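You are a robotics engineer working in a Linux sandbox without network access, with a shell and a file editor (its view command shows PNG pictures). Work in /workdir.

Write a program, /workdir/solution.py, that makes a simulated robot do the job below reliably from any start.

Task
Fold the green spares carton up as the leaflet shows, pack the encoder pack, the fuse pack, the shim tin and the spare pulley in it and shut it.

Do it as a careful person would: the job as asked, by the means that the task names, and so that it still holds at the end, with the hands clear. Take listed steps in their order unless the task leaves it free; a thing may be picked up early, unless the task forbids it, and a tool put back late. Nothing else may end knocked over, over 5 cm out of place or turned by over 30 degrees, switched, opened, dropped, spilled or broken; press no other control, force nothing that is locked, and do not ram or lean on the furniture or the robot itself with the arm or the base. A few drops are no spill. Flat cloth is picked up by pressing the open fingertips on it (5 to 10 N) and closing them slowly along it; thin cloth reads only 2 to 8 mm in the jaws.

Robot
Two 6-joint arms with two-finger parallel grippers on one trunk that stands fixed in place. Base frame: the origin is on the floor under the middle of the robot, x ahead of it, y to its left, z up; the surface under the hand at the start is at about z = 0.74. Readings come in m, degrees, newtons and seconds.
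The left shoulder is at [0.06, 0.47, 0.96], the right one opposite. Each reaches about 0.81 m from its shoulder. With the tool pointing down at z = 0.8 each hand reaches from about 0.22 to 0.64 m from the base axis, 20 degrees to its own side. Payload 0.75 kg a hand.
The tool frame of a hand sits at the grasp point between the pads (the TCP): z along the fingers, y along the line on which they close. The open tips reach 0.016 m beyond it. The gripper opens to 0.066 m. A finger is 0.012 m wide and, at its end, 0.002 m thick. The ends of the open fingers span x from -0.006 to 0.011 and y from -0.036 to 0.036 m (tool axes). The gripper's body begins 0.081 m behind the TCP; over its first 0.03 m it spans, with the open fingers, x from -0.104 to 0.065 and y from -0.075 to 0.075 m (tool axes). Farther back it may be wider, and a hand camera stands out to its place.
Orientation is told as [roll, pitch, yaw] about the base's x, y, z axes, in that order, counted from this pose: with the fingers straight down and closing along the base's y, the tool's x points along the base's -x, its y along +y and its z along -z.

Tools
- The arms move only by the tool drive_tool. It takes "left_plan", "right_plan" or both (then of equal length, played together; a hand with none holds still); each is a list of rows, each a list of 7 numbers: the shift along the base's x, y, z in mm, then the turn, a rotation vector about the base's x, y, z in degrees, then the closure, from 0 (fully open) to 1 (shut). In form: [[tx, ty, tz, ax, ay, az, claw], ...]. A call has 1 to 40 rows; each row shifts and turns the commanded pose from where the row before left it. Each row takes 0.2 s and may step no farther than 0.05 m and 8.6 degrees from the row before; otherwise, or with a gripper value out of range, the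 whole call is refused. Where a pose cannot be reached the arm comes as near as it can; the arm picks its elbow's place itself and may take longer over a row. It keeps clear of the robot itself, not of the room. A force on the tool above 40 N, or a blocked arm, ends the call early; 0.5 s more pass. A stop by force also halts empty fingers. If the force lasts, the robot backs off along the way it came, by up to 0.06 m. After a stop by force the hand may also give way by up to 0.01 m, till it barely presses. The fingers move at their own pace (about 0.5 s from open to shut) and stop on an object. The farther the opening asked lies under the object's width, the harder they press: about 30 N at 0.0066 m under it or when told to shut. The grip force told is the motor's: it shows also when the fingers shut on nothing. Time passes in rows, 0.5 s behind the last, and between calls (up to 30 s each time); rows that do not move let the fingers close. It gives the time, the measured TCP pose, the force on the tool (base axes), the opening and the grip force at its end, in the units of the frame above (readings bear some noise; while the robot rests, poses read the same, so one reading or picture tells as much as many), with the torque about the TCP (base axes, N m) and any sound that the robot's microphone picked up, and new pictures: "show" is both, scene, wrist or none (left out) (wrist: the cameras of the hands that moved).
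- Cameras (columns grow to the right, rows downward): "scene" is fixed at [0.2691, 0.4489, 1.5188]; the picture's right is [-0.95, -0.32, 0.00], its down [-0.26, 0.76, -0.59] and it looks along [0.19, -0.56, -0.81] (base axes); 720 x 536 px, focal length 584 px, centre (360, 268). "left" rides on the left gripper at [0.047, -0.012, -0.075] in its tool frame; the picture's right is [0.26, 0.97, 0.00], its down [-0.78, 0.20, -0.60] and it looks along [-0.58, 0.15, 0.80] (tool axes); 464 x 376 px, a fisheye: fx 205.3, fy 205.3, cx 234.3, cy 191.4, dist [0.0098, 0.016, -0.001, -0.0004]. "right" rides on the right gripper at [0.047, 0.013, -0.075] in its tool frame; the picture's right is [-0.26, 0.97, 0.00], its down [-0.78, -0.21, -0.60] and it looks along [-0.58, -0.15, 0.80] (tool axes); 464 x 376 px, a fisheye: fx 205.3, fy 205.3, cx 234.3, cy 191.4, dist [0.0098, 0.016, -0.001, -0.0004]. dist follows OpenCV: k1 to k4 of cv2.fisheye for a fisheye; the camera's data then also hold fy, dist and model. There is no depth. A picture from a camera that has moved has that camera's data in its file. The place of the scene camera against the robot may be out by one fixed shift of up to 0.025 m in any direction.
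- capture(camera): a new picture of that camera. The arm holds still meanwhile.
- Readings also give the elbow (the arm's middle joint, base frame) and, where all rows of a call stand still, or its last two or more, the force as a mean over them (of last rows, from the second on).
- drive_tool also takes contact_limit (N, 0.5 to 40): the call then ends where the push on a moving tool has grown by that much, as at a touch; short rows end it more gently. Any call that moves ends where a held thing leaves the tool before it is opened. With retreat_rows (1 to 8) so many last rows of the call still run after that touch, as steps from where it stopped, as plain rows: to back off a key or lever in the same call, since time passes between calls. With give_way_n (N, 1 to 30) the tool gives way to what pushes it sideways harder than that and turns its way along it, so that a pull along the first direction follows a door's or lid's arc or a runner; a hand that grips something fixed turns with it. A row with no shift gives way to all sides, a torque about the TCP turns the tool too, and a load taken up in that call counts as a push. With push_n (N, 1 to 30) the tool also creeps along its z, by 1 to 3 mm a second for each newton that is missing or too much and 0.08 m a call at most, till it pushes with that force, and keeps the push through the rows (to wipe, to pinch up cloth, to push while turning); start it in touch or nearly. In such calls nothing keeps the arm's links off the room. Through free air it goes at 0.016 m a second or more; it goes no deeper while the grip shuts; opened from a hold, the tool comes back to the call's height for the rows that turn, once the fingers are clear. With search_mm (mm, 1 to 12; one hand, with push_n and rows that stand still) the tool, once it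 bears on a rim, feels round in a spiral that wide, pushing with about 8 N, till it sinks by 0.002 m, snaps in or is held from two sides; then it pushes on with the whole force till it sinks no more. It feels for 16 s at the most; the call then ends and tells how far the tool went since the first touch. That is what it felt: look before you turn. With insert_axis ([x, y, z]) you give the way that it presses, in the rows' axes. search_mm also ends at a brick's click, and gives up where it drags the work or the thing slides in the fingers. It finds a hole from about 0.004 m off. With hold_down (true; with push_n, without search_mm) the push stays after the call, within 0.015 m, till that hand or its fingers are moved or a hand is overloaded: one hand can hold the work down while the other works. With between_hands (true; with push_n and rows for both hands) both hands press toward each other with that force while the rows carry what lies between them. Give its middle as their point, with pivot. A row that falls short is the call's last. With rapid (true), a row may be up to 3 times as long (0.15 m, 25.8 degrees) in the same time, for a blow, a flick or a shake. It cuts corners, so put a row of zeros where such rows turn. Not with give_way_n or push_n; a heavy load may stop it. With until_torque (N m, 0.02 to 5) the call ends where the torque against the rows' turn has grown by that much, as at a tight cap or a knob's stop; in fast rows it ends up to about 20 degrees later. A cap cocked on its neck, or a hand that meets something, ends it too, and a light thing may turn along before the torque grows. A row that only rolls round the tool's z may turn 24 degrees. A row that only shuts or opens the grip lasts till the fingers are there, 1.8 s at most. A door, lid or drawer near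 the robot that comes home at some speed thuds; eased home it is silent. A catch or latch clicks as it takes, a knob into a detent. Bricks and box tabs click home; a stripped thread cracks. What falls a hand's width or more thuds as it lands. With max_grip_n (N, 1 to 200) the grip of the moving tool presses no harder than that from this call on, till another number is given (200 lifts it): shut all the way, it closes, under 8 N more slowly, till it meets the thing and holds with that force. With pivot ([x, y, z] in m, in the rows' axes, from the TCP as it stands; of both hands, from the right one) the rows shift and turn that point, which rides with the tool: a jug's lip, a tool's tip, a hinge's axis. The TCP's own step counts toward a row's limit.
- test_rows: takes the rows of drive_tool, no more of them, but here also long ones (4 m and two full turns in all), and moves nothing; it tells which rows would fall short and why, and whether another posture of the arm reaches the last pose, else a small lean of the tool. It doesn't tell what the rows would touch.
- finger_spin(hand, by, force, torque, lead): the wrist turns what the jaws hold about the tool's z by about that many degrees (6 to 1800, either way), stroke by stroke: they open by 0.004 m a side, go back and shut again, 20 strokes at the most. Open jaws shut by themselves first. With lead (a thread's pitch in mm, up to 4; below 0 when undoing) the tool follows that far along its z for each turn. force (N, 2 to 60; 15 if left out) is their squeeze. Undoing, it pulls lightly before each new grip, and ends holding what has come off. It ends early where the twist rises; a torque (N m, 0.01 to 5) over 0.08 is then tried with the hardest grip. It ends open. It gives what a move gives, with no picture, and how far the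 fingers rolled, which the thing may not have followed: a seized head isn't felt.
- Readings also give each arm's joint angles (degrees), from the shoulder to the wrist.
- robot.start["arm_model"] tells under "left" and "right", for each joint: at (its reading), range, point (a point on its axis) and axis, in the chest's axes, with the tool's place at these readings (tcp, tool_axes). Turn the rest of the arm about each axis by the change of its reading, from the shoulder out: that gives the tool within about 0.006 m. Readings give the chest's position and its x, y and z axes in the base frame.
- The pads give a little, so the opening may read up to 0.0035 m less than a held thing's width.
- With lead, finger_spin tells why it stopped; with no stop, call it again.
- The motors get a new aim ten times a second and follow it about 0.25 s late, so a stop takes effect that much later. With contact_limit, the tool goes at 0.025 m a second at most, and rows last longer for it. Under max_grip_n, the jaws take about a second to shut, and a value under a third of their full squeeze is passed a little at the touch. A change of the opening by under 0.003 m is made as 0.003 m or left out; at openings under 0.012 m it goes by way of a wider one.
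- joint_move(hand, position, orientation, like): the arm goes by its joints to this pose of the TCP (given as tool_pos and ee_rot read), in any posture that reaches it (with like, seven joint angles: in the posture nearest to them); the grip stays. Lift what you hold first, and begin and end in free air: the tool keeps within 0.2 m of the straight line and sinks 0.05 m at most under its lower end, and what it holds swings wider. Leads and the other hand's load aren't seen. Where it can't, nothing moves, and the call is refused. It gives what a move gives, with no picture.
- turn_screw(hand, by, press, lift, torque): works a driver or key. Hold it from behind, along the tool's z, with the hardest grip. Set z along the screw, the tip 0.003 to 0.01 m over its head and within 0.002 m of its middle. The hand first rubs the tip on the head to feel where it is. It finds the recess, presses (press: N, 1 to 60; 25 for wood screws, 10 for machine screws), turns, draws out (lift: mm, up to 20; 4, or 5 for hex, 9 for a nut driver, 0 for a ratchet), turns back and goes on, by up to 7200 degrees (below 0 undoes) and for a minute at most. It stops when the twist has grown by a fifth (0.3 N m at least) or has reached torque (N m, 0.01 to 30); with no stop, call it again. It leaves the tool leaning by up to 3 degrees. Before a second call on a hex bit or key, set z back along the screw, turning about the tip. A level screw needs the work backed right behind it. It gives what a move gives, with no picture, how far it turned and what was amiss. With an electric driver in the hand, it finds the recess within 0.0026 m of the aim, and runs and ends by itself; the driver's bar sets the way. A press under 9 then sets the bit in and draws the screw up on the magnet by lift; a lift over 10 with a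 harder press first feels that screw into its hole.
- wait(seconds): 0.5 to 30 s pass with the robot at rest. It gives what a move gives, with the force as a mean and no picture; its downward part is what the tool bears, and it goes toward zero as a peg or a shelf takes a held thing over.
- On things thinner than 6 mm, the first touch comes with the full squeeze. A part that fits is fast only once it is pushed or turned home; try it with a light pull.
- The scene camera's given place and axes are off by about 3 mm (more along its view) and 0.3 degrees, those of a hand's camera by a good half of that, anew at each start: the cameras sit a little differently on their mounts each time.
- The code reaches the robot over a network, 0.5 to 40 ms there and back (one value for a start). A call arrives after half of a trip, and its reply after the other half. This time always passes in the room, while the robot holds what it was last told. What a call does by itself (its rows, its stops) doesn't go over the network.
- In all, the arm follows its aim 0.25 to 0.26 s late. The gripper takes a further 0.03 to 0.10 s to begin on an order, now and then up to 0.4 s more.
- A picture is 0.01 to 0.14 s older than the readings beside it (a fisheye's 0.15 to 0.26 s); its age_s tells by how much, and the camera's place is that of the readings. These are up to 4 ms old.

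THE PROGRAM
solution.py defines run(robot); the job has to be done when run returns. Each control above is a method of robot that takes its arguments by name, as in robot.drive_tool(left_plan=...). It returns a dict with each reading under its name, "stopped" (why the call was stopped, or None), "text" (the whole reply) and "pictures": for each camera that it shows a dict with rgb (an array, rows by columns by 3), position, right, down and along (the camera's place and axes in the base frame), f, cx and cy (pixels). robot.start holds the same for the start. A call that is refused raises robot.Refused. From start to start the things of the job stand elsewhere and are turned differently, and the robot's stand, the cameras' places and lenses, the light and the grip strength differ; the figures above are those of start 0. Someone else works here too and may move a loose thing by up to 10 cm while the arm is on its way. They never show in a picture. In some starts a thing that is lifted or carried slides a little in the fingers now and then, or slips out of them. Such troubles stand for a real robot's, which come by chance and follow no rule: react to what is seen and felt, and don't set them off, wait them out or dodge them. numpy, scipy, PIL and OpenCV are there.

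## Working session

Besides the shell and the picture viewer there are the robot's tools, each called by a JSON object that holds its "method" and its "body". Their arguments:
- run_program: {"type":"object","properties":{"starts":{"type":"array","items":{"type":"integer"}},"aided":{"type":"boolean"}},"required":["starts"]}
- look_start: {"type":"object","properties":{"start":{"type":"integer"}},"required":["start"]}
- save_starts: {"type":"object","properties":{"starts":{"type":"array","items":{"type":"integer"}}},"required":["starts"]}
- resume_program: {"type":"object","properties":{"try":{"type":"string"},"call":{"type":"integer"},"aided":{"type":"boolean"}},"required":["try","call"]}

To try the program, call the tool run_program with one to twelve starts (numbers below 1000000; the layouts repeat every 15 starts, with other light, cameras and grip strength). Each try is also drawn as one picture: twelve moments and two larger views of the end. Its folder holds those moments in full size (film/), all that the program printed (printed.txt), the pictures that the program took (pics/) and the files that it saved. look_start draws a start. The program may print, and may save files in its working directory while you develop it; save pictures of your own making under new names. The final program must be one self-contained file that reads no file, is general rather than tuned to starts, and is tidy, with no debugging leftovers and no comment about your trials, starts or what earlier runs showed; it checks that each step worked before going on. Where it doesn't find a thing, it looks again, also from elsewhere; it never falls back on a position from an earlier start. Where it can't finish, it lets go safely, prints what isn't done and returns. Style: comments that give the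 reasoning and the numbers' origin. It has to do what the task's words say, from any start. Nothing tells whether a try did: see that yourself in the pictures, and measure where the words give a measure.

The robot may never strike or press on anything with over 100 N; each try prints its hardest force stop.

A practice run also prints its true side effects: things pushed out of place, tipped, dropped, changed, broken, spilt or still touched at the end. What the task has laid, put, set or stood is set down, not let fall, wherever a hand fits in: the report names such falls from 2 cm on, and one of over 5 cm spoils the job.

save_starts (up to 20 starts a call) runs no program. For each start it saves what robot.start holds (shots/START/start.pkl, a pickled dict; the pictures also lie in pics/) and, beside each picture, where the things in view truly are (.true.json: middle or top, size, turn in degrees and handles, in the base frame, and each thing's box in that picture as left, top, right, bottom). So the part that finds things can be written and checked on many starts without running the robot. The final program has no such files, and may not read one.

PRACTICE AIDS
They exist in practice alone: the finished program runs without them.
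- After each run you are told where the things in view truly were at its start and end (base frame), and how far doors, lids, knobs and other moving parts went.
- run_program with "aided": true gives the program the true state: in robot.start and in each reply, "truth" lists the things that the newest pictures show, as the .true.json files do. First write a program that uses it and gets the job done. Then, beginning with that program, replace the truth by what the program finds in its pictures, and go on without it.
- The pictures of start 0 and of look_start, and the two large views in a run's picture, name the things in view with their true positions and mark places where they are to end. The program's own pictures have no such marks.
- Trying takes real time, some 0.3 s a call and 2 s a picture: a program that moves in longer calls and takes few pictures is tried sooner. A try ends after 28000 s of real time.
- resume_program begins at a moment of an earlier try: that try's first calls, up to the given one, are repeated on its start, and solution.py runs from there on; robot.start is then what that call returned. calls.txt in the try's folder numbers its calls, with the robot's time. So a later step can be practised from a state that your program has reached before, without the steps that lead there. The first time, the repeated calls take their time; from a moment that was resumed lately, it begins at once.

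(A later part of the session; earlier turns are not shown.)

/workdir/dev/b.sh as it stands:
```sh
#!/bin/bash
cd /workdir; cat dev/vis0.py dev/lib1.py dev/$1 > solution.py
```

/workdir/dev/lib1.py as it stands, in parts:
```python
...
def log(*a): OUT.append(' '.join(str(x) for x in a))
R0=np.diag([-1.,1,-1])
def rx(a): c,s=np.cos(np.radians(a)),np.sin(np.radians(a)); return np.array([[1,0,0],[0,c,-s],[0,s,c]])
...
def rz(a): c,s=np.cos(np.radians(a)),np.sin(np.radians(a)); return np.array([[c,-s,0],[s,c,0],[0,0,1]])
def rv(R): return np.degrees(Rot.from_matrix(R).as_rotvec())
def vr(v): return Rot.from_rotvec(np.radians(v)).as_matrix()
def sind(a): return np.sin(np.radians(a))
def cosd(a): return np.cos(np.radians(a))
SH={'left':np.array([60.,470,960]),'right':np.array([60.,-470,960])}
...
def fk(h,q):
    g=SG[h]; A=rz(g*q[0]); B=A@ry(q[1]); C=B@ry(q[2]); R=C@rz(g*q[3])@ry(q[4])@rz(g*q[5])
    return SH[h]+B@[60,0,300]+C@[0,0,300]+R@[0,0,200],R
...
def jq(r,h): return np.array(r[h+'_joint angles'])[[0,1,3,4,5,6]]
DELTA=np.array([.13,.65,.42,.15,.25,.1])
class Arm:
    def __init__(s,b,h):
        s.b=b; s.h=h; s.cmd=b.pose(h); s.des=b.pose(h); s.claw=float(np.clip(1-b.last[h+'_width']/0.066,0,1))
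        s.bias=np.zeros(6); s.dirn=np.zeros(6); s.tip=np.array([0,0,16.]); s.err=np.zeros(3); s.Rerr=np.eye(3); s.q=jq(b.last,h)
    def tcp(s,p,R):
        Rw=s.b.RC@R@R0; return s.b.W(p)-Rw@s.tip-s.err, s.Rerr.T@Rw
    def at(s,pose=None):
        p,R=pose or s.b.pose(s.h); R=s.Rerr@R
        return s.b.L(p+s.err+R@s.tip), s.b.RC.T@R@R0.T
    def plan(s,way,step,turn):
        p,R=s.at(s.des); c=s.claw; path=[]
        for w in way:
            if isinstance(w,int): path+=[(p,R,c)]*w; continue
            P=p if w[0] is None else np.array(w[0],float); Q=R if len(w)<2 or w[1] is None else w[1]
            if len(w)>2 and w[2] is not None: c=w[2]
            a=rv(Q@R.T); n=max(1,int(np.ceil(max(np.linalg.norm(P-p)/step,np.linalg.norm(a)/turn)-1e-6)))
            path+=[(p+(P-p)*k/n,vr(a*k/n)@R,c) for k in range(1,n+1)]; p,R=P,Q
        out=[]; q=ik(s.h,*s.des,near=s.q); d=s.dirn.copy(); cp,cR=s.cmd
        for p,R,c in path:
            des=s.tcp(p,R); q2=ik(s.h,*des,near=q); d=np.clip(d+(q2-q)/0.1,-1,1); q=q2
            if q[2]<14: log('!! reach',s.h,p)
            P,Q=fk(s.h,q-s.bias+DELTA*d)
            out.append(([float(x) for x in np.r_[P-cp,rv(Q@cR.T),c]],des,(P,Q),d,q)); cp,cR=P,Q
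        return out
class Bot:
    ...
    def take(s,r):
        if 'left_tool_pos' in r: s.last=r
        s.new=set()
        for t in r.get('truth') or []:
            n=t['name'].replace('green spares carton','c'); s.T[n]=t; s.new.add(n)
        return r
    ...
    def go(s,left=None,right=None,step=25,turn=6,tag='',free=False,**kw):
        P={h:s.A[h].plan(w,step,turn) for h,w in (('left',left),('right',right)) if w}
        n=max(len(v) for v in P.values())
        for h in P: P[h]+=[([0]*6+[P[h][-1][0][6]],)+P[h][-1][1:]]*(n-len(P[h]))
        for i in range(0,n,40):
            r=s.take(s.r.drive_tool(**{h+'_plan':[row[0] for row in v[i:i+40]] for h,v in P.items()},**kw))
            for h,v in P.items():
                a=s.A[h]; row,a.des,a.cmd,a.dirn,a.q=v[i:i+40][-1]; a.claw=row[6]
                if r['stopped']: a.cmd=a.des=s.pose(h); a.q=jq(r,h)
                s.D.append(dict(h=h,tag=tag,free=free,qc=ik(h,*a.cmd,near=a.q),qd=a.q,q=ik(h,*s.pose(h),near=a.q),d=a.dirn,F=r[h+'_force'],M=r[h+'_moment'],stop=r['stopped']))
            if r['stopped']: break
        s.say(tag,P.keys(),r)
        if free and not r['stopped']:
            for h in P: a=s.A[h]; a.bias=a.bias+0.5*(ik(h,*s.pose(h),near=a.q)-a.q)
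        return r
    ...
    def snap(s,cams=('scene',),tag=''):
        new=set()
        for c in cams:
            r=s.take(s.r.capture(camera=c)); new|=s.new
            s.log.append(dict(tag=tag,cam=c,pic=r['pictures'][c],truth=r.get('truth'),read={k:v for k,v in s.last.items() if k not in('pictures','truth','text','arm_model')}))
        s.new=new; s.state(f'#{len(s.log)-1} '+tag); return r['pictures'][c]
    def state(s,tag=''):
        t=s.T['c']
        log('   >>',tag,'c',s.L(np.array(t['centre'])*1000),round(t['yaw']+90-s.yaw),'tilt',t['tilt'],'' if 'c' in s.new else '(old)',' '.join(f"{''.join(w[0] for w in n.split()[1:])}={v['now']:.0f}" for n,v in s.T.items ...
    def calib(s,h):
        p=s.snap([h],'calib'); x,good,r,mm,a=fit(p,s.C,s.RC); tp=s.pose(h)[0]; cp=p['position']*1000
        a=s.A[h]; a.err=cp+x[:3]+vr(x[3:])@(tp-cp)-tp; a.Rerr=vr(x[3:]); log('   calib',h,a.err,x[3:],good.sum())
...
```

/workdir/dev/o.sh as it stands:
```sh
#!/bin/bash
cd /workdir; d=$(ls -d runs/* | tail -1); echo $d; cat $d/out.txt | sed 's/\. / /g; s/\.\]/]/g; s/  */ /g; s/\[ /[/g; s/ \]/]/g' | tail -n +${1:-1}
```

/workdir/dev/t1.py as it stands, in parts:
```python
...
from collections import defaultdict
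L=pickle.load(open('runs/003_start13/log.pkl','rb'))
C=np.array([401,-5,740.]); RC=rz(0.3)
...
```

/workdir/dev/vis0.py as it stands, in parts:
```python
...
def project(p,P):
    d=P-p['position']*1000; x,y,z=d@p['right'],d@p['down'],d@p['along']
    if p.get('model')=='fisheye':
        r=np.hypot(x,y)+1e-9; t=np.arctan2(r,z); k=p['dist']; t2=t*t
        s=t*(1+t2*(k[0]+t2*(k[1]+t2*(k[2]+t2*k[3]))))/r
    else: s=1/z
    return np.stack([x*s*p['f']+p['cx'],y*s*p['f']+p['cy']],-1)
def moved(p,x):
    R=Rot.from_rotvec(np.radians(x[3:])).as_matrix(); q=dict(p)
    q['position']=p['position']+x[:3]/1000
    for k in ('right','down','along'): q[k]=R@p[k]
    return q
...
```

```bash
cd /workdir; dev/o.sh; python3 dev/mont.py 005 2,5,7,9,11,13,15,16,19 3 400
```

```text
runs/005_start13
[2.4] L p[-3.8 44.9 75.8] e[-3.8 4.9 -4.2] F[-5 6 2] w0 R p[-3.9 -153 78.6] e[-3.9 -3 -1.4] F[0 0 2] w66 
[3.3] L p[-3 21.1 37.1] e[-3 1.1 -2.9] F[-6 7 3] w0 R p[-1.2 -151.9 29.6] e[-1.2 -1.9 -0.4] F[-4 -3 4] w66 
 >> #0 calib c [0 0 1] 0 tilt 0 lfe=-0 ls=0 fw=-0 wt=-0 iw=0 lbe=0 rfe=-0 rs=0 bw=-0 rbe=0
 calib left [0.1 0.2 -2.6] [1.1 -0.6 -1.3] 91
 >> #1 calib c [0 0 1] 0 tilt 0 lfe=-0 ls=0 fw=-0 wt=-0 iw=0 lbe=0 rfe=-0 rs=0 bw=-0 rbe=0
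 calib right [-3.5 4.7 4.6] [1.5 2.5 0.8] 280
[4.1] L p[-2.8 20.3 13.3] e[-2.8 0.3 -1.7] F[-6 6 4] w0 R p[-1.7 -147.2 12.2] e[-1.7 0.8 0.2] F[-5 -2 4] w66 
[4.8] z6 L p[-1.4 18.8 5] e[-1.4 -1.2 -1] F[-6 6 4] w0 R p[-0.6 -147.5 5.1] e[-0.6 0.5 -0.9] F[-5 -2 4] w66 
[5.7] z3 L p[-0.5 17.8 4.5] e[-0.5 -2.2 1.5] F[-7 6 5] w0 R p[-0.2 -147.2 4] e[-0.2 0.8 1] F[-4 -2 7] w66 
[6.4] z0 L p[0.6 16.8 4.1] e[0.6 -3.2 4.1] F[-4 5 6] w0 R p[-0.2 -147.3 3.8] e[-0.2 0.7 3.8] F[-7 -6 13] w65 
[7.1] z-3 L p[1.4 16.1 4.2] e[1.4 -3.9 7.2] F[-6 6 9] w0 R p[-0.2 -147.4 3.3] e[-0.2 0.6 6.3] F[-11 -9 18] w65 
[7.9] z-6 L p[2.3 14.9 4] e[2.3 -5.1 10] F[-8 9 15] w0 R p[-0.1 -147.4 3.3] e[-0.1 0.6 6.3] F[-11 -10 19] w65 
[8.6] z-9 L p[3.4 13.8 3.7] e[3.4 -6.2 12.7] F[-8 9 16] w0 R p[-0.1 -147.3 3.3] e[-0.1 0.7 6.3] F[-11 -11 19] w65 
[9.3] z-12 L p[4.4 12.7 3.8] e[4.4 -7.3 15.8] F[-7 9 18] w0 R p[-0.1 -147.4 3.3] e[-0.1 0.6 6.3] F[-12 -10 18] w65 
 >> #2 down c [5 -5 1] 1 tilt 0 lfe=0 ls=0 fw=0 wt=-0 iw=-0 lbe=0 rfe=0 rs=0 bw=0 rbe=0
[10.3] v-140 R p[1.4 -146.2 3.5] e[1.4 -6.2 6.5] F[-13 -15 20] w65 
 >> #3 v-140 c [5 -5 1] 1 tilt 0 lfe=0 ls=0 fw=0 wt=-0 iw=-0 lbe=0 rfe=0 rs=0 bw=0 rbe=0
[11.2] v-134 R p[5.1 -142.7 3.7] e[5.1 -8.7 6.7] F[-14 -18 22] w65 
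 >> #4 v-134 c [5 -6 1] 1 tilt 0 lfe=0 ls=0 fw=0 wt=-0 iw=-0 lbe=0 rfe=0 rs=0 bw=0 rbe=0
[12.2] v-128 R p[16.3 -140.8 3.7] e[16.3 -12.8 6.7] F[-4 -12 16] w66 
 >> #5 v-128 c [5 -6 1] 1 tilt 0 lfe=0 ls=0 fw=0 wt=-0 iw=-0 lbe=0 rfe=0 rs=0 bw=0 rbe=0
[13.1] v-122 R p[20.3 -139.8 3.6] e[20.3 -17.8 6.6] F[-5 -16 16] w66 
 >> #6 v-122 c [5 -5 1] 1 tilt 0 lfe=0 ls=0 fw=0 wt=-0 iw=-0 lbe=0 rfe=0 rs=0 bw=0 rbe=0
[14.1] v-116 R p[23.4 -138.2 3.8] e[23.4 -22.2 6.8] F[-4 -16 16] w66 
 >> #7 v-116 c [7 -3 1] 2 tilt 0 lfe=0 ls=0 fw=0 wt=-0 iw=-0 lbe=0 rfe=0 rs=0 bw=0 rbe=0
[15.0] v-116 R p[20.2 -138.2 4.2] e[20.2 -22.2 1.2] F[7 -8 -1] w66 
 >> #8 v-116 z3 c [7 -3 1] 2 tilt 0 lfe=0 ls=0 fw=0 wt=-0 iw=-0 lbe=0 rfe=0 rs=0 bw=0 rbe=0
[16.0] v-116 R p[16 -138.1 4.5] e[16 -22.1 -4.5] F[6 -7 -3] w66 
 >> #9 v-116 z9 c [7 -3 1] 2 tilt 0 lfe=0 ls=0 fw=0 wt=-0 iw=-0 lbe=0 rfe=0 rs=0 bw=0 rbe=0
[16.9] v-113 R p[13.5 -137.8 5.4] e[13.5 -24.8 -9.6] F[1 -11 -6] w66 
 >> #10 v-113 z15 c [7 -3 1] 2 tilt 0 lfe=0 ls=0 fw=0 wt=-0 iw=-0 lbe=0 rfe=0 rs=0 bw=0 rbe=0
[18.1] v-108 R p[15.8 -136.8 11.2] e[15.8 -28.8 -10.8] F[1 -12 -7] w66 
 >> #11 v-108 z22 c [8 -3 1] 3 tilt 0 lfe=0 ls=0 fw=0 wt=-0 iw=-0 lbe=0 rfe=0 rs=8 bw=0 rbe=0
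[19.2] v-98 R p[22.5 -132.9 15.7] e[22.5 -34.9 -11.3] F[1 -16 -5] w66 
 >> #12 v-98 z27 c [11 0 1] 4 tilt 0 lfe=0 ls=0 fw=0 wt=-0 iw=-0 lbe=0 rfe=0 rs=13 bw=0 rbe=0
[20.6] v-85 R p[32.1 -126 20.7] e[32.1 -41 -6.3] F[-4 -22 7] w66 
 >> #13 v-85 z27 c [15 5 1] 7 tilt 0 lfe=0 ls=0 fw=0 wt=-0 iw=-0 lbe=0 rfe=0 rs=19 bw=0 rbe=0
[21.9] v-72 R p[36.5 -116.6 15.9] e[36.5 -44.6 -6.1] F[-4 -23 8] w66 
 >> #14 v-72 z22 c [17 10 1] 8 tilt 0 lfe=0 ls=0 fw=0 wt=-0 iw=-0 lbe=0 rfe=0 rs=12 bw=0 rbe=0
[23.1] v-65 R p[39.9 -115.1 7.6] e[39.9 -50.1 -7.4] F[-4 -24 7] w66 
 >> #15 v-65 z15 c [18 12 1] 9 tilt 0 lfe=0 ls=0 fw=0 wt=-0 iw=-0 lbe=0 rfe=0 rs=1 bw=0 rbe=0
[25.8] R p[-1.7 -140.8 47.8] e[-1.7 -0.8 -2.2] F[6 4 -6] w66 
 >> #16 rel c [3 1 1] -2 tilt 0 lfe=0 ls=0 fw=0 wt=-0 iw=-0 lbe=0 rfe=0 rs=7 bw=0 rbe=0
 >> #17 5s c [3 1 1] -2 tilt 0 lfe=0 ls=0 fw=0 wt=-0 iw=-0 lbe=0 rfe=0 rs=7 bw=0 rbe=0
 >> #19 35s c [4 1 1] -2 tilt 0 lfe=0 ls=0 fw=0 wt=-0 iw=-0 lbe=0 rfe=0 rs=7 bw=0 rbe=0
```

View /tmp/m.png

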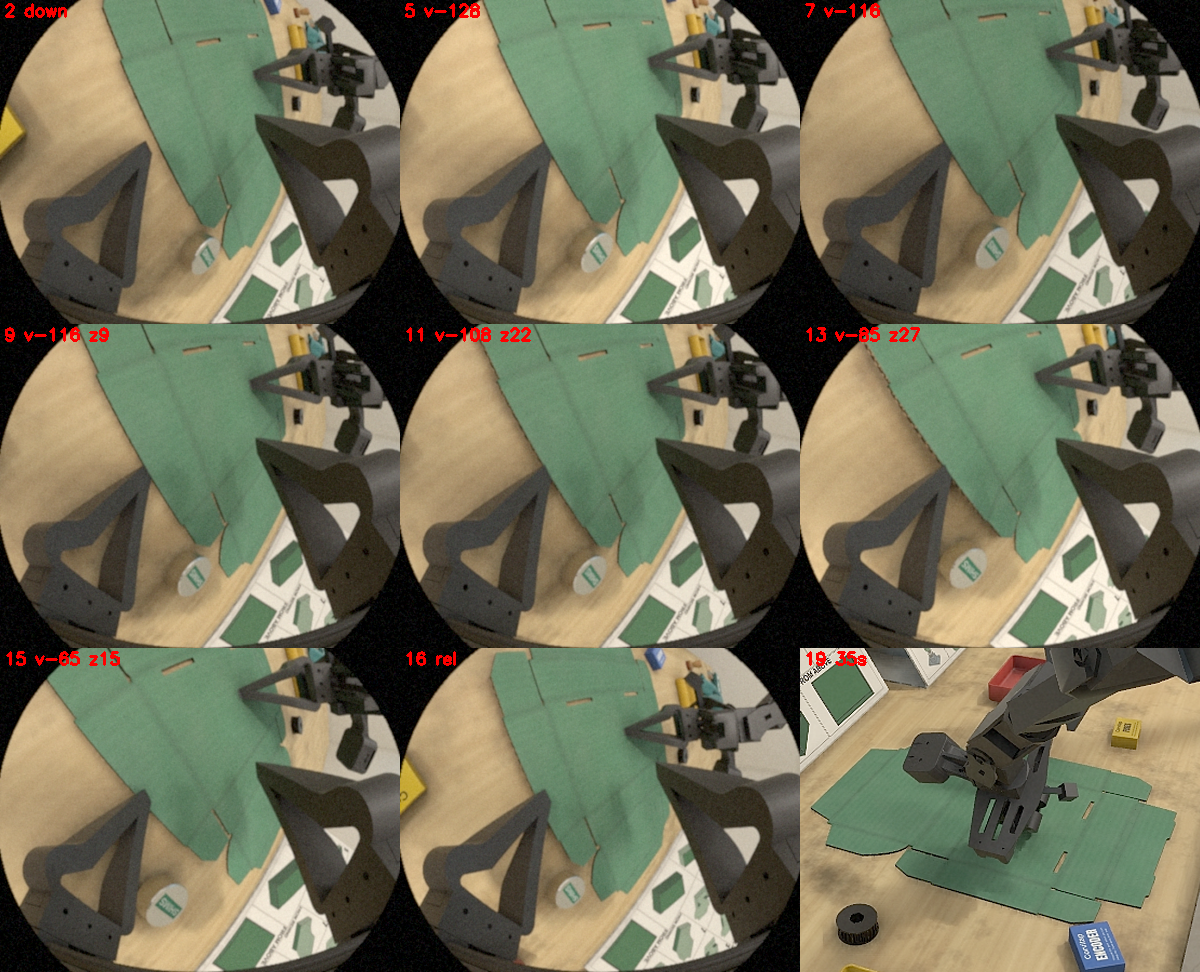

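```bash
cd /workdir; cat >> dev/lib1.py <<'E'
def jac(h,q):
    p,R=fk(h,q); J=np.zeros((6,6))
    for j in range(6):
        p2,R2=fk(h,q+np.eye(6)[j]*0.01); J[:3,j]=(p2-p)/1000/np.radians(0.01); J[3:,j]=rv(R2@R.T)/0.01
    return J
E
python3 - <<'E'
import sys; sys.path.insert(0,'dev')
from lib1 import *
np.set_printoptions(precision=2)
D=pickle.load(open('runs/005_start13/D.pkl','rb'))
for h in SH:
    d=[x for x in D if x['h']==h]
    E=np.array([x['q']-x['qc'] for x in d]); T=np.array([jac(h,x['q']).T@np.r_[x['F'],x['M']] for x in d])
    for e,t,x in zip(E,T,d): print(h[0],x['tag'].ljust(6),e,t)
    for j in range(6):
        A=np.c_[np.radians(E[:,j]),np.ones(len(E))]; x=np.linalg.lstsq(A,T[:,j],rcond=None)[0]
        print('  kp',j,x,'res',(A@x-T[:,j]).std().round(2))
E
```

```text
l        [ 0.07 -1.03  1.93  0.15 -0.34  0.1 ] [ 0.28 -0.    2.23 -0.31  1.51 -0.03]
l        [ 0.03 -0.84  1.73  0.   -0.33  0.17] [ 0.49  0.22  2.5  -0.3   1.66 -0.01]
l        [ 0.12 -0.87  1.9   0.24 -0.4   0.05] [ 0.88 -0.23  2.13 -0.2   1.55 -0.03]
l z6     [ 0.19 -0.62  1.4   0.   -0.04  0.27] [ 0.9  -0.18  2.15 -0.23  1.55 -0.05]
l z3     [ 0.15 -0.83  1.34  0.21 -0.03  0.2 ] [ 1.03 -0.81  2.02 -0.14  1.73 -0.03]
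l z0     [ 0.13 -1.06  1.33  0.4  -0.14  0.09] [ 0.49 -2.09  0.65 -0.03  1.17 -0.06]
l z-3    [ 0.07 -1.35  1.31  0.6  -0.03 -0.07] [ 0.59 -3.01  0.73  0.05  1.49 -0.  ]
l z-6    [-0.01 -1.59  1.36  1.27 -0.09 -0.82] [ 0.76 -5.64  0.12  0.17  1.87 -0.04]
l z-9    [-0.04 -1.75  1.13  1.2   0.14 -0.56] [ 0.64 -6.64 -0.38  0.26  1.88 -0.06]
l z-12   [-0.04 -2.05  1.12  1.34  0.08 -0.6 ] [ 0.33 -7.99 -1.38  0.38  1.61 -0.07]
  kp 0 [93.28  0.53] res 0.2
  kp 1 [364.28   4.98] res 0.75
  kp 2 [199.38  -3.98] res 0.8
  kp 3 [25.12 -0.27] res 0.06
  kp 4 [20.18  1.64] res 0.19
  kp 5 [ 1.05 -0.04] res 0.02
r        [ 0.02 -1.01  0.54  0.07 -0.37  0.32] [ 0.04 -0.96 -0.69  0.16 -0.06 -0.06]
r        [-0.12 -0.99  1.47  0.54  0.17 -0.06] [ 0.75 -0.8   1.09 -0.38  1.07 -0.06]
r        [ 0.13 -1.03  1.58  0.94 -0.23 -0.46] [ 0.8  -0.76  1.33 -0.52  0.67 -0.09]
r z6     [ 0.06 -0.78  1.55  1.34  0.07 -0.9 ] [ 0.69 -0.63  1.26 -0.4   0.62  0.  ]
r z3     [ 0.01 -1.02  1.61  1.38  0.28 -0.77] [ 0.62 -1.99  0.53 -0.23  0.88 -0.01]
r z0     [-0.01 -1.46  1.71  1.02  0.36 -0.15] [ 0.15 -3.93  0.83 -0.37  1.5   0.04]
r z-3    [-0.19 -1.73  1.81  1.06  0.83  0.32] [ 0.35 -5.28  1.81 -0.58  2.36  0.18]
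r z-6    [-0.2  -1.72  1.79  1.04  0.84  0.34] [-0.15 -5.35  1.85 -0.55  2.22  0.24]
r z-9    [-0.23 -1.69  1.8   1.16  0.93  0.2 ] [-0.45 -5.66  1.64 -0.46  2.19  0.26]
r z-12   [-0.26 -1.66  1.74  1.03  0.99  0.37] [ 0.18 -5.    2.09 -0.56  2.24  0.31]
r v-140  [-1.5  -1.86  2.24  0.87  1.34  1.  ] [-1.12 -5.1   3.21 -0.92  2.52  0.34]
r v-134  [-1.92 -1.85  2.04  0.72  1.19  1.2 ] [-1.45 -5.93  3.34 -1.09  2.71  0.28]
r v-128  [-2.63 -1.7   1.42  1.    0.43 -0.92] [-2.93 -5.45 -0.05 -0.36  1.04 -0.18]
r v-122  [-3.36 -1.75  1.49  0.89  0.38 -1.02] [-3.85 -4.92  1.03 -0.68  0.77 -0.11]
r v-116  [-4.01 -1.83  1.65  0.86  0.43 -0.99] [-4.37 -5.3   0.64 -0.58  0.63 -0.13]
r v-116  [-3.59 -0.08  1.05  1.34 -0.26 -1.87] [-4.83 -0.04 -0.77 -0.02 -1.78 -0.1 ]
r v-116  [-3.34  0.57  1.    0.89 -0.37 -1.35] [-4.45  1.18 -0.   -0.24 -2.09 -0.04]
r v-113  [-3.44  1.04  1.92  0.2  -0.17 -1.1 ] [-3.96  3.94  3.29 -1.26 -1.76 -0.07]
r v-108  [-3.97  1.08  2.12  0.24 -0.16 -1.35] [-4.59  4.28  3.69 -1.45 -1.9  -0.05]
r v-98   [-4.85  1.12  2.01 -0.03 -0.29 -1.43] [-6.05  3.98  4.01 -1.65 -2.05 -0.1 ]
r v-85   [-5.82 -0.91  2.21  0.22 -0.6  -1.99] [-6.62 -0.61  3.84 -1.66 -0.77 -0.16]
r v-72   [-6.46 -0.83  2.1  -0.07 -0.29 -1.49] [-6.68 -1.3   3.55 -1.65 -0.6  -0.2 ]
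r v-65   [-7.09 -0.85  2.31 -0.31 -0.4  -1.15] [-7.33 -0.51  4.11 -1.94 -0.89 -0.31]
r        [ 0.03  0.59  0.55  0.57 -0.16  0.17] [-1.    1.79 -1.21  0.38 -1.54  0.06]
  kp 0 [66.67  0.21] res 0.51
  kp 1 [179.35   0.81] res 0.92
  kp 2 [178.9   -3.48] res 0.64
  kp 3 [47.41 -1.29] res 0.45
  kp 4 [145.05  -0.19] res 0.76
  kp 5 [9.31 0.09] res 0.1
```

```bash
cd /workdir; cat > dev/e4.py <<'E'
def main(b):
    p=b.r.start['pictures']['scene']; cp=p['position']*1000
    b.go(right=[((-50,-250,250),rx(20),0)])
    P=cp+p['along']*420+p['right']*-70
    d=(P-cp)/np.linalg.norm(P-cp); z=np.cross(d,[0,0,1]); z*=np.sign(z[0])/np.linalg.norm(z)
    for x in (d,np.cross(d,z),-np.cross(d,z),-d):
        R=np.c_[x,np.cross(z,x),z]
        try:
            b.take(b.r.joint_move(hand='left',position=(P/1000).tolist(),orientation=Rot.from_matrix(R@R0.T).as_euler('xyz',degrees=True).tolist()))
        except b.r.Refused as e: log(e); continue
        for c in (0,1):
            b.take(b.r.drive_tool(left_plan=[[0,0,0,0,0,0,c]]*2)); b.snap(['scene'],str(c))
    for c in (1,.8,.6,.4,.2,0):
        b.take(b.r.drive_tool(left_plan=[[0,0,0,0,0,0,c]]*2,right_plan=[[0,0,0,0,0,0,c]]*2)); b.snap(['left','right'],str(c))
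E
dev/b.sh e4.py
```

```text
(no output)
```

{"method": "run_program", "body": {"starts": [13], "aided": true}}

```text
start 13: the program ran to its end; ended at 31 s after 39 calls; force stops 0; side effects: none; picture: runs/006_start13/film.png
truly, at the start (base frame, m): green spares carton middle [0.401, -0.005, 0.741], turned -90.0 degrees; encoder pack middle [0.282, 0.165, 0.749], turned -58.0 degrees; green spares carton inside top [0.403, -0.005, 0.743], turned -90.0 degrees; fuse pack middle [0.343, -0.231, 0.749], turned -85.0 degrees; shim tin middle [0.512, -0.162, 0.749], turned 178.0 degrees; spare pulley middle [0.508, 0.212, 0.748], turned -80.0 degrees; green spares carton left front ear middle [0.315, 0.108, 0.741], turned to -0.0 degrees (shut 90.0, open 0.0); green spares carton left side middle [0.4, 0.109, 0.741], turned to 0.0 degrees (shut 90.0, open 0.0); green spares carton front wall middle [0.318, -0.005, 0.741], turned to -0.0 degrees (shut 90.0, open 0.0); green spares carton wall top middle [0.293, -0.005, 0.741], turned to -0.0 degrees (shut 90.0, open 0.0); green spares carton inner wall middle [0.269, -0.005, 0.741], turned to 0.0 degrees (shut 90.0, open 0.0); green spares carton left back ear middle [0.483, 0.109, 0.741], turned to 0.0 degrees (shut 90.0, open 0.0); green spares carton right front ear middle [0.316, -0.118, 0.741], turned to -0.0 degrees (shut 90.0, open 0.0); green spares carton right side middle [0.402, -0.118, 0.741], turned to 0.0 degrees (shut 90.0, open 0.0); yellow tray middle [0.405, 0.32, 0.752], turned -180.0 degrees; green spares carton back wall middle [0.484, -0.004, 0.741], turned to -0.0 degrees (shut 90.0, open 0.0)
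truly, at the end (base frame, m): green spares carton middle [0.401, -0.005, 0.741], turned -90.0 degrees; encoder pack middle [0.282, 0.165, 0.749], turned -58.0 degrees; green spares carton inside top [0.403, -0.005, 0.743], turned -90.0 degrees; fuse pack middle [0.343, -0.231, 0.749], turned -85.0 degrees; shim tin middle [0.512, -0.162, 0.749], turned 178.0 degrees; spare pulley middle [0.508, 0.212, 0.748], turned -80.0 degrees; roller thumb nut middle [0.455, -0.48, 0.95], turned -90.0 degrees; roller bearing middle [0.455, -0.48, 0.937], turned -90.0 degrees; roller spacer middle [0.455, -0.48, 0.92], turned -90.0 degrees; green wheel middle [0.455, -0.48, 0.901], turned -90.0 degrees; roller spacer middle [0.455, -0.48, 0.882], turned -90.0 degrees; orange wheel middle [0.455, -0.48, 0.863], turned -90.0 degrees; roller spacer middle [0.455, -0.48, 0.845], turned -90.0 degrees; green wheel middle [0.455, -0.48, 0.826], turned -90.0 degrees; green spares carton right front ear middle [0.316, -0.118, 0.741], turned to -0.0 degrees (shut 90.0, open 0.0); green spares carton right side middle [0.402, -0.118, 0.741], turned to 0.0 degrees (shut 90.0, open 0.0)
truly, parts that move: green spares carton left front ear turns from 90 (shut) to 0 (open) degrees: -0 at the start, -0 to -0 on the way, -0 at the end; green spares carton left side turns from 90 (shut) to 0 (open) degrees: 0 at the start, 0 to 0 on the way, 0 at the end; green spares carton front wall turns from 90 (shut) to 0 (open) degrees: -0 at the start, -0 to -0 on the way, -0 at the end; green spares carton wall top turns from 90 (shut) to 0 (open) degrees: -0 at the start, -0 to -0 on the way, -0 at the end; green spares carton inner wall turns from 90 (shut) to 0 (open) degrees: 0 at the start, 0 to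 0 on the way, 0 at the end; green spares carton left back ear turns from 90 (shut) to 0 (open) degrees: 0 at the start, 0 to 0 on the way, 0 at the end; green spares carton right front ear turns from 90 (shut) to 0 (open) degrees: -0 at the start, -0 to -0 on the way, -0 at the end; green spares carton right side turns from 90 (shut) to 0 (open) degrees: 0 at the start, 0 to 0 on the way, 0 at the end
```

```bash
cd /workdir; cat > dev/t2.py <<'E'
import sys,glob; sys.path.insert(0,'dev')
from lib1 import *; from vis0 import *
L=pickle.load(open(glob.glob('runs/006*')[0]+'/log.pkl','rb'))
ims=[]
for e in L:
    if e['cam']!='scene': continue
    p=moved(e['pic'],np.array([-1,12,-17,-.35,-.3,0])); r=e['read']
    P=np.array(r['left_tool_pos'])*1000; R=Rot.from_euler('xyz',r['left_ee_rot'],degrees=True).as_matrix()@R0
    d=R.T@(P-p['position']*1000); ax=1 if abs(d[0])>abs(d[1]) else 0
    zz,yy=np.meshgrid(np.arange(-170,30,.4),np.arange(-110,90,.4))
    Q=np.zeros(zz.shape+(3,)); Q[...,2]=zz; Q[...,ax]=yy
    a=project(p,Q@R.T+P).astype('f4'); im=cv2.remap(p['rgb'],a[...,0],a[...,1],2); im=(255*(im/255.)**.5).astype('u1')
    for v in range(-160,30,20):
        cv2.line(im,(int((v+170)/.4),0),(int((v+170)/.4),500),(255,80,80),1); cv2.putText(im,str(v),(int((v+170)/.4),495),0,.35,(255,255,0))
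    for v in range(-100,90,20):
        cv2.line(im,(0,int((v+110)/.4)),(500,int((v+110)/.4)),(255,80,80),1); cv2.putText(im,'xy'[ax]+str(v),(0,int((v+110)/.4)),0,.35,(255,255,0))
    ims.append(im)
print(len(ims))
cv2.imwrite('/tmp/m.png',np.vstack([np.hstack(ims[:2]),np.hstack([ims[2],ims[-1]])])[:,:,::-1])
E
python3 dev/t2.py
```

```text
8
```

View /tmp/m.png

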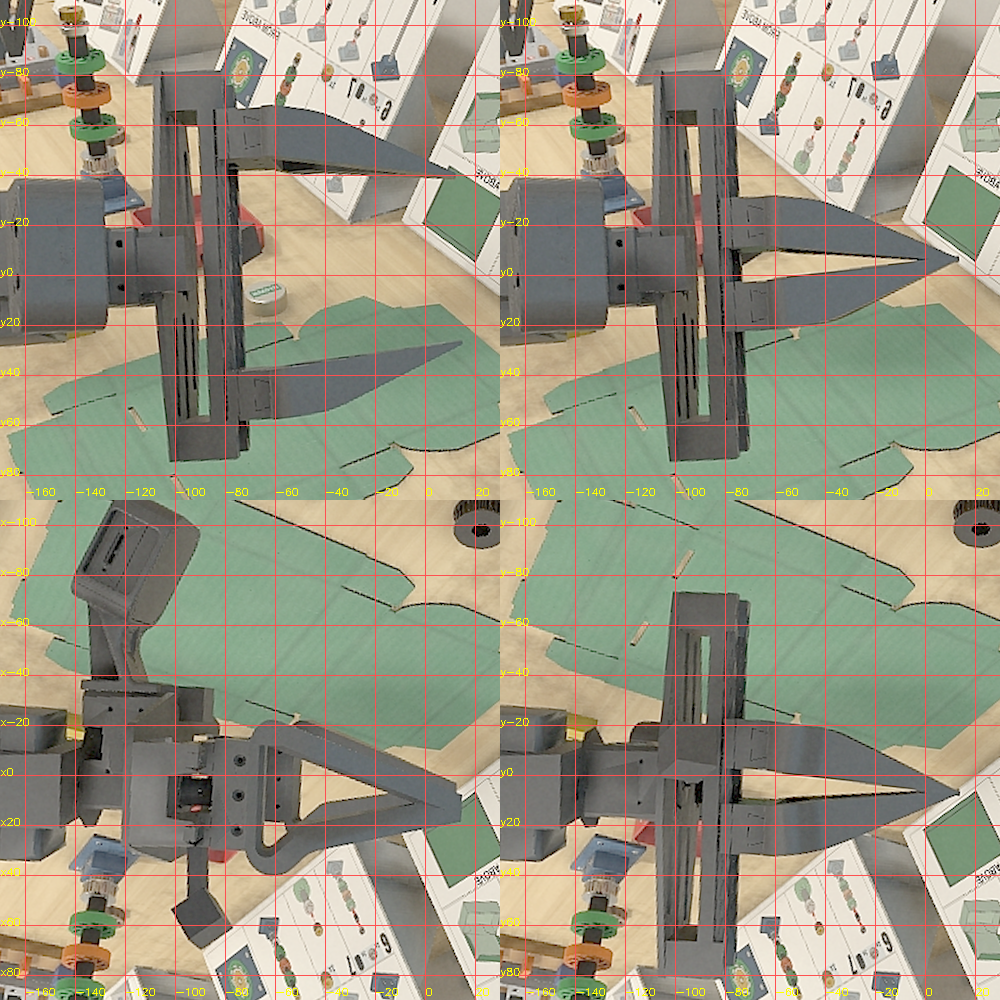

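```bash
cd /workdir
python3 - <<'E'
s=open('dev/lib1.py').read()
s=s.replace("s.q=jq(b.last,h)\n","s.q=jq(b.last,h); s.F=np.zeros(3)\n",1)
s=s.replace("p,R=s.at(s.des); c=s.claw; path=[]","p,R=s.at(s.des); c=s.claw; F=s.F; path=[]")
s=s.replace("path+=[(p,R,c)]*w","path+=[(p,R,c,F)]*w")
s=s.replace("""            a=rv(Q@R.T); n=max(1,int(np.ceil(max(np.linalg.norm(P-p)/step,np.linalg.norm(a)/turn)-1e-6)))
            path+=[(p+(P-p)*k/n,vr(a*k/n)@R,c) for k in range(1,n+1)]; p,R=P,Q""",
"""            G=np.array(w[3],float) if len(w)>3 else np.zeros(3)
            a=rv(Q@R.T); n=max(1,int(np.ceil(max(np.linalg.norm(P-p)/step,np.linalg.norm(a)/turn,np.linalg.norm(G-F)/5)-1e-6)))
            path+=[(p+(P-p)*k/n,vr(a*k/n)@R,c,F+(G-F)*k/n) for k in range(1,n+1)]; p,R,F=P,Q,G""")
s=s.replace("for p,R,c in path:","for p,R,c,F in path:")
s=s.replace("P,Q=fk(s.h,q-s.bias+DELTA*d)","Fw=s.b.RC@F; dq=np.degrees(jac(s.h,q).T@np.r_[Fw,np.cross(des[1]@s.tip/1000,Fw)]/KP)\n            P,Q=fk(s.h,q-s.bias+DELTA*d+dq)")
s=s.replace("des,(P,Q),d,q))","des,(P,Q),d,q,F))").replace("a.dirn,a.q=v","a.dirn,a.q,a.F=v")
s=s.replace("class Arm:","KP=np.array([67,270,210,40,110,10.])\nclass Arm:")
open('dev/lib1.py','w').write(s)
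E
cat > dev/e3.py <<'E'
def arc(a,r,u=0): return (u,-91.5-r*cosd(a),1.5+r*sind(a))
def main(b):
    import os
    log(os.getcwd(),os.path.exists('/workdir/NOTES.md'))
    Lh,Rh=b.A['left'],b.A['right']
    Rh.tip=np.array([2,-33,15.])
    H=rx(-30)@rz(90)
    b.go(left=[((0,40,80),H,0)],right=[((0,-150,80),rx(50),0)],free=True)
    b.go(left=[((0,10,40),H,0)],right=[((0,-150,30),rx(50),0)],free=True)
    b.calib('left'); b.calib('right')
    b.go(left=[((0,10,15),)],right=[((0,-145,12),)],free=True)
    b.go(left=[((0,10,3),None,None,(0,0,-2)),((0,10,3),None,None,(0,0,-18))],right=[((0,-142,2),None,None,(0,0,-2))],step=5)
    b.snap(['left','right'],'down')
    b.go(right=[((0,-135,2),None,None,(0,4,-2))],step=3,tag='edge'); b.snap(['right'],'edge')
    for a0,a1 in [(0,10),(10,20),(20,30),(30,40)]:
        b.go(right=[(arc(a,43.5),None,None,(0,4*cosd(a)+1*sind(a),-4*sind(a)+1*cosd(a))) for a in np.linspace(a0,a1,3)[1:]],tag=f'a{a1}'); b.snap(['right'],f'a{a1}')
    b.go(right=[(arc(40,55),),((0,-150,20),),((0,-145,3),)],step=8,free=True); b.snap(['right'],'rel')
    last=10
    for A in (60,90,110,130):
        b.go(right=[(arc(a,33),) for a in np.arange(last,A+1,10)],step=8,tag=f'A{A}'); b.snap(['right'],f'A{A}')
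        b.go(right=[(arc(a,33),) for a in np.arange(A,A-61,-10) if a>=10],step=8,tag=f'back'); b.snap(['right'],f'back')
        last=max(10,A-60)
    b.r.wait(seconds=5); b.snap(['right'],'5s')
    b.r.wait(seconds=30); b.snap(['right','left','scene'],'35s')
E
dev/b.sh e3.py
```

```text
(no output)
```

{"method": "run_program", "body": {"starts": [13], "aided": true}}

```text
start 13: the program ran to its end; ended at 68 s after 42 calls; force stops 0; side effects: kit box is still touched; picture: runs/007_start13/film.png
truly, at the start (base frame, m): green spares carton middle [0.401, -0.005, 0.741], turned -90.0 degrees; encoder pack middle [0.282, 0.165, 0.749], turned -58.0 degrees; green spares carton inside top [0.403, -0.005, 0.743], turned -90.0 degrees; fuse pack middle [0.343, -0.231, 0.749], turned -85.0 degrees; shim tin middle [0.512, -0.162, 0.749], turned 178.0 degrees; spare pulley middle [0.508, 0.212, 0.748], turned -80.0 degrees; green spares carton left front ear middle [0.315, 0.108, 0.741], turned to -0.0 degrees (shut 90.0, open 0.0); green spares carton left side middle [0.4, 0.109, 0.741], turned to 0.0 degrees (shut 90.0, open 0.0); green spares carton front wall middle [0.318, -0.005, 0.741], turned to -0.0 degrees (shut 90.0, open 0.0); green spares carton wall top middle [0.293, -0.005, 0.741], turned to -0.0 degrees (shut 90.0, open 0.0); green spares carton inner wall middle [0.269, -0.005, 0.741], turned to 0.0 degrees (shut 90.0, open 0.0); green spares carton left back ear middle [0.483, 0.109, 0.741], turned to 0.0 degrees (shut 90.0, open 0.0); green spares carton right front ear middle [0.316, -0.118, 0.741], turned to -0.0 degrees (shut 90.0, open 0.0); green spares carton right side middle [0.402, -0.118, 0.741],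 turned to 0.0 degrees (shut 90.0, open 0.0); yellow tray middle [0.405, 0.32, 0.752], turned -180.0 degrees; green spares carton back wall middle [0.484, -0.004, 0.741], turned to -0.0 degrees (shut 90.0, open 0.0)
truly, at the end (base frame, m): green spares carton middle [0.403, -0.004, 0.741], turned -89.0 degrees; encoder pack middle [0.282, 0.165, 0.749], turned -58.0 degrees; green spares carton inside top [0.405, -0.004, 0.743], turned -89.0 degrees; fuse pack middle [0.343, -0.231, 0.749], turned -85.0 degrees; shim tin middle [0.512, -0.162, 0.749], turned 178.0 degrees; spare pulley middle [0.508, 0.212, 0.748], turned -80.0 degrees; green spares carton right side middle [0.405, -0.117, 0.741], turned to 0.0 degrees (shut 90.0, open 0.0); green spares carton front wall middle [0.32, -0.005, 0.742], turned to 0.0 degrees (shut 90.0, open 0.0); green spares carton back wall middle [0.486, -0.002, 0.741], turned to 0.0 degrees (shut 90.0, open 0.0); green spares carton left side middle [0.401, 0.109, 0.742], turned to 0.0 degrees (shut 90.0, open 0.0); green spares carton wall top middle [0.295, -0.006, 0.742], turned to -0.0 degrees (shut 90.0, open 0.0); green spares carton right back ear middle [0.488, -0.115, 0.742], turned to 0.0 degrees (shut 90.0, open 0.0); green spares carton right front ear middle [0.32, -0.118, 0.742], turned to 0.0 degrees (shut 90.0, open 0.0); green spares carton left front ear middle [0.315, 0.108, 0.742], turned to 0.0 degrees (shut 90.0, open 0.0); green spares carton left back ear middle [0.483, 0.111, 0.742], turned to 0.0 degrees (shut 90.0, open 0.0); green spares carton inner wall middle [0.27, -0.006, 0.742], turned to -0.0 degrees (shut 90.0, open 0.0)
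truly, parts that move: green spares carton left front ear turns from 90 (shut) to 0 (open) degrees: -0 at the start, -0 to -0 on the way, 0 at the end; green spares carton left side turns from 90 (shut) to 0 (open) degrees: 0 at the start, 0 to 0 on the way, 0 at the end; green spares carton front wall turns from 90 (shut) to 0 (open) degrees: -0 at the start, -0 to -0 on the way, 0 at the end; green spares carton wall top turns from 90 (shut) to 0 (open) degrees: -0 at the start, -0 to -0 on the way, -0 at the end; green spares carton inner wall turns from 90 (shut) to 0 (open) degrees: 0 at the start, 0 to 0 on the way, -0 at the end; green spares carton left back ear turns from 90 (shut) to 0 (open) degrees: 0 at the start, 0 to 0 on the way, 0 at the end; green spares carton right front ear turns from 90 (shut) to 0 (open) degrees: -0 at the start, -0 to -0 on the way, 0 at the end; green spares carton right side turns from 90 (shut) to 0 (open) degrees: 0 at the start, 0 to 0.2 on the way, 0 at the end
```

```bash
cd /workdir; dev/o.sh | sed 's/ [a-z]*=-\?0\b//g'; python3 dev/mont.py 007 2,4,8,9,12,16,19,20,21 3 400
```

```text
runs/007_start13
/workdir/runs/007_start13 True
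[3.8] L p[-2.6 43 77] e[-2.6 3 -3] F[3 -1 3] w66 R p[-4.1 -153.3 79.1] e[-4.1 -3.3 -0.9] F[0 0 2] w66 
[4.8] L p[-2.1 11.8 36] e[-2.1 1.8 -4] F[-6 7 3] w66 R p[-0.1 -151 28.7] e[-0.1 -1 -1.3] F[-4 -2 4] w66 
 >> #0 calib c [0 0 1] 0 tilt 0
 calib left [-1.2 1.8 -5.9] [1.3 0 -0.8] 160
 >> #1 calib c [0 0 1] 0 tilt 0
 calib right [-3.5 4.3 3.1] [1.2 3 0.3] 273
[5.7] L p[-0.9 10.2 14.3] e[-0.9 0.2 -0.7] F[-4 4 3] w66 R p[-2.4 -144.9 12.4] e[-2.4 0.1 0.4] F[-5 -3 4] w66 
[7.6] L p[-2 11 1.2] e[-2 1 -1.8] F[-0 -0 22] w66 R p[-1.3 -143.6 3] e[-1.3 -1.6 1] F[-9 -7 11] w66 
 >> #3 down c [0 0 1] 0 tilt 0
[8.8] edge R p[1.5 -138.4 3.4] e[1.5 -3.4 1.4] F[-5 -9 9] w66 
 >> #4 edge c [0 0 1] 0 tilt 0
[9.7] a10 R p[-7.9 -125.9 8.6] e[-7.9 8.4 -0.4] F[3 3 -6] w66 
 >> #5 a10 c [0 0 1] 0 tilt 0
[10.7] a20 R p[-7.6 -124.4 15.7] e[-7.6 8 -0.7] F[4 2 -7] w66 
 >> #6 a20 c [0 0 1] 0 tilt 0
[11.6] a30 R p[-6.1 -121.8 21.8] e[-6.1 7.4 -1.4] F[-1 0 -7] w66 
 >> #7 a30 c [0 0 1] 0 tilt 0
[12.6] a40 R p[-6.6 -117.6 27.2] e[-6.6 7.3 -2.3] F[0 -0 -6] w66 
 >> #8 a40 c [0 0 1] 0 tilt 0
[14.7] R p[-1.2 -145.3 3.4] e[-1.2 -0.3 0.4] F[-4 -4 4] w66 
 >> #9 rel c [0 0 1] 0 tilt 0
[16.9] A60 R p[-3.2 -107.1 26.9] e[-3.2 0.9 -3.2] F[0 1 -6] w66 
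 >> #10 A60 c [2 2 1] 1 tilt 0
[18.7] back R p[-2.9 -124.1 6.8] e[-2.9 -0.1 -0.5] F[2 1 3] w66 
 >> #11 back c [2 2 1] 1 tilt 0
[21.0] A90 R p[-2.5 -91.8 32.2] e[-2.5 -0.3 -2.3] F[-4 -4 2] w66 
 >> #12 A90 c [2 2 1] 1 tilt 0
[23.0] back R p[-2.7 -119.7 17.4] e[-2.7 0.4 -0.6] F[1 1 3] w66 
 >> #13 back c [2 2 1] 1 tilt 0
[25.3] A110 R p[-1.4 -80 30.8] e[-1.4 0.2 -1.7] F[-5 -4 3] w66 
 >> #14 A110 c [2 2 1] 1 tilt 0
[27.4] back R p[-3.9 -113.1 23.1] e[-3.9 -0.4 -3.7] F[2 1 1] w66 
 >> #15 back c [2 1 1] 1 tilt 0
[29.9] A130 R p[-0.8 -69.8 25.8] e[-0.8 0.5 -1] F[-3 -3 3] w66 
 >> #16 A130 c [2 1 1] 1 tilt 0
[31.8] back R p[-2.9 -102.4 29.4] e[-2.9 0.3 -3.1] F[7 4 -6] w66 
 >> #17 back c [2 1 1] 1 tilt 0
 >> #18 5s c [2 1 1] 1 tilt 0
 >> #21 35s c [2 1 1] 1 tilt 0
```

View /tmp/m.png

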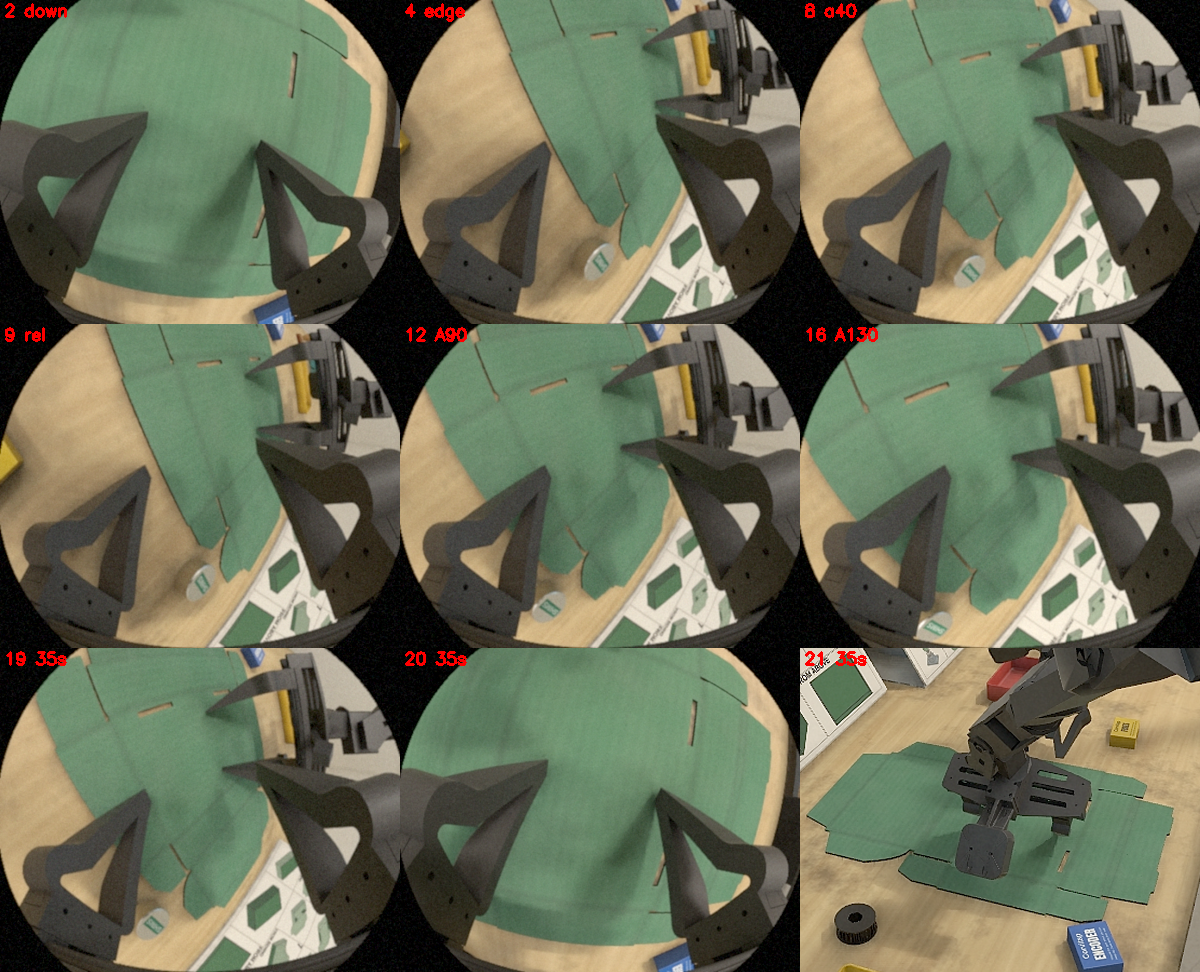

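```bash
cd /workdir; sed -i "s/for n,v in s.T.items() if 'moves' in v and n in s.new/for n,v in s.T.items() if 'moves' in v and n in s.new and abs(v['now'])>=0.5/" dev/lib1.py
python3 - <<'E'
s=open('dev/e3.py').read()
s=s.replace("b.go(right=[((0,-135,2),None,None,(0,4,-2))],step=3,tag='edge')","b.go(right=[((0,-135,2),None,None,(0,9,-2)),1,((0,-135,2),None,None,(0,7,0))],step=3,tag='edge')")
s=s.replace("(0,4*cosd(a)+1*sind(a),-4*sind(a)+1*cosd(a))","(0,6*cosd(a)+1*sind(a),-6*sind(a)+1*cosd(a))")
s=s.replace("(arc(40,55),),","(arc(40,43.5),),(arc(40,55),),")
open('dev/e3.py','w').write(s)
E
dev/b.sh e3.py
```

```text
(no output)
```

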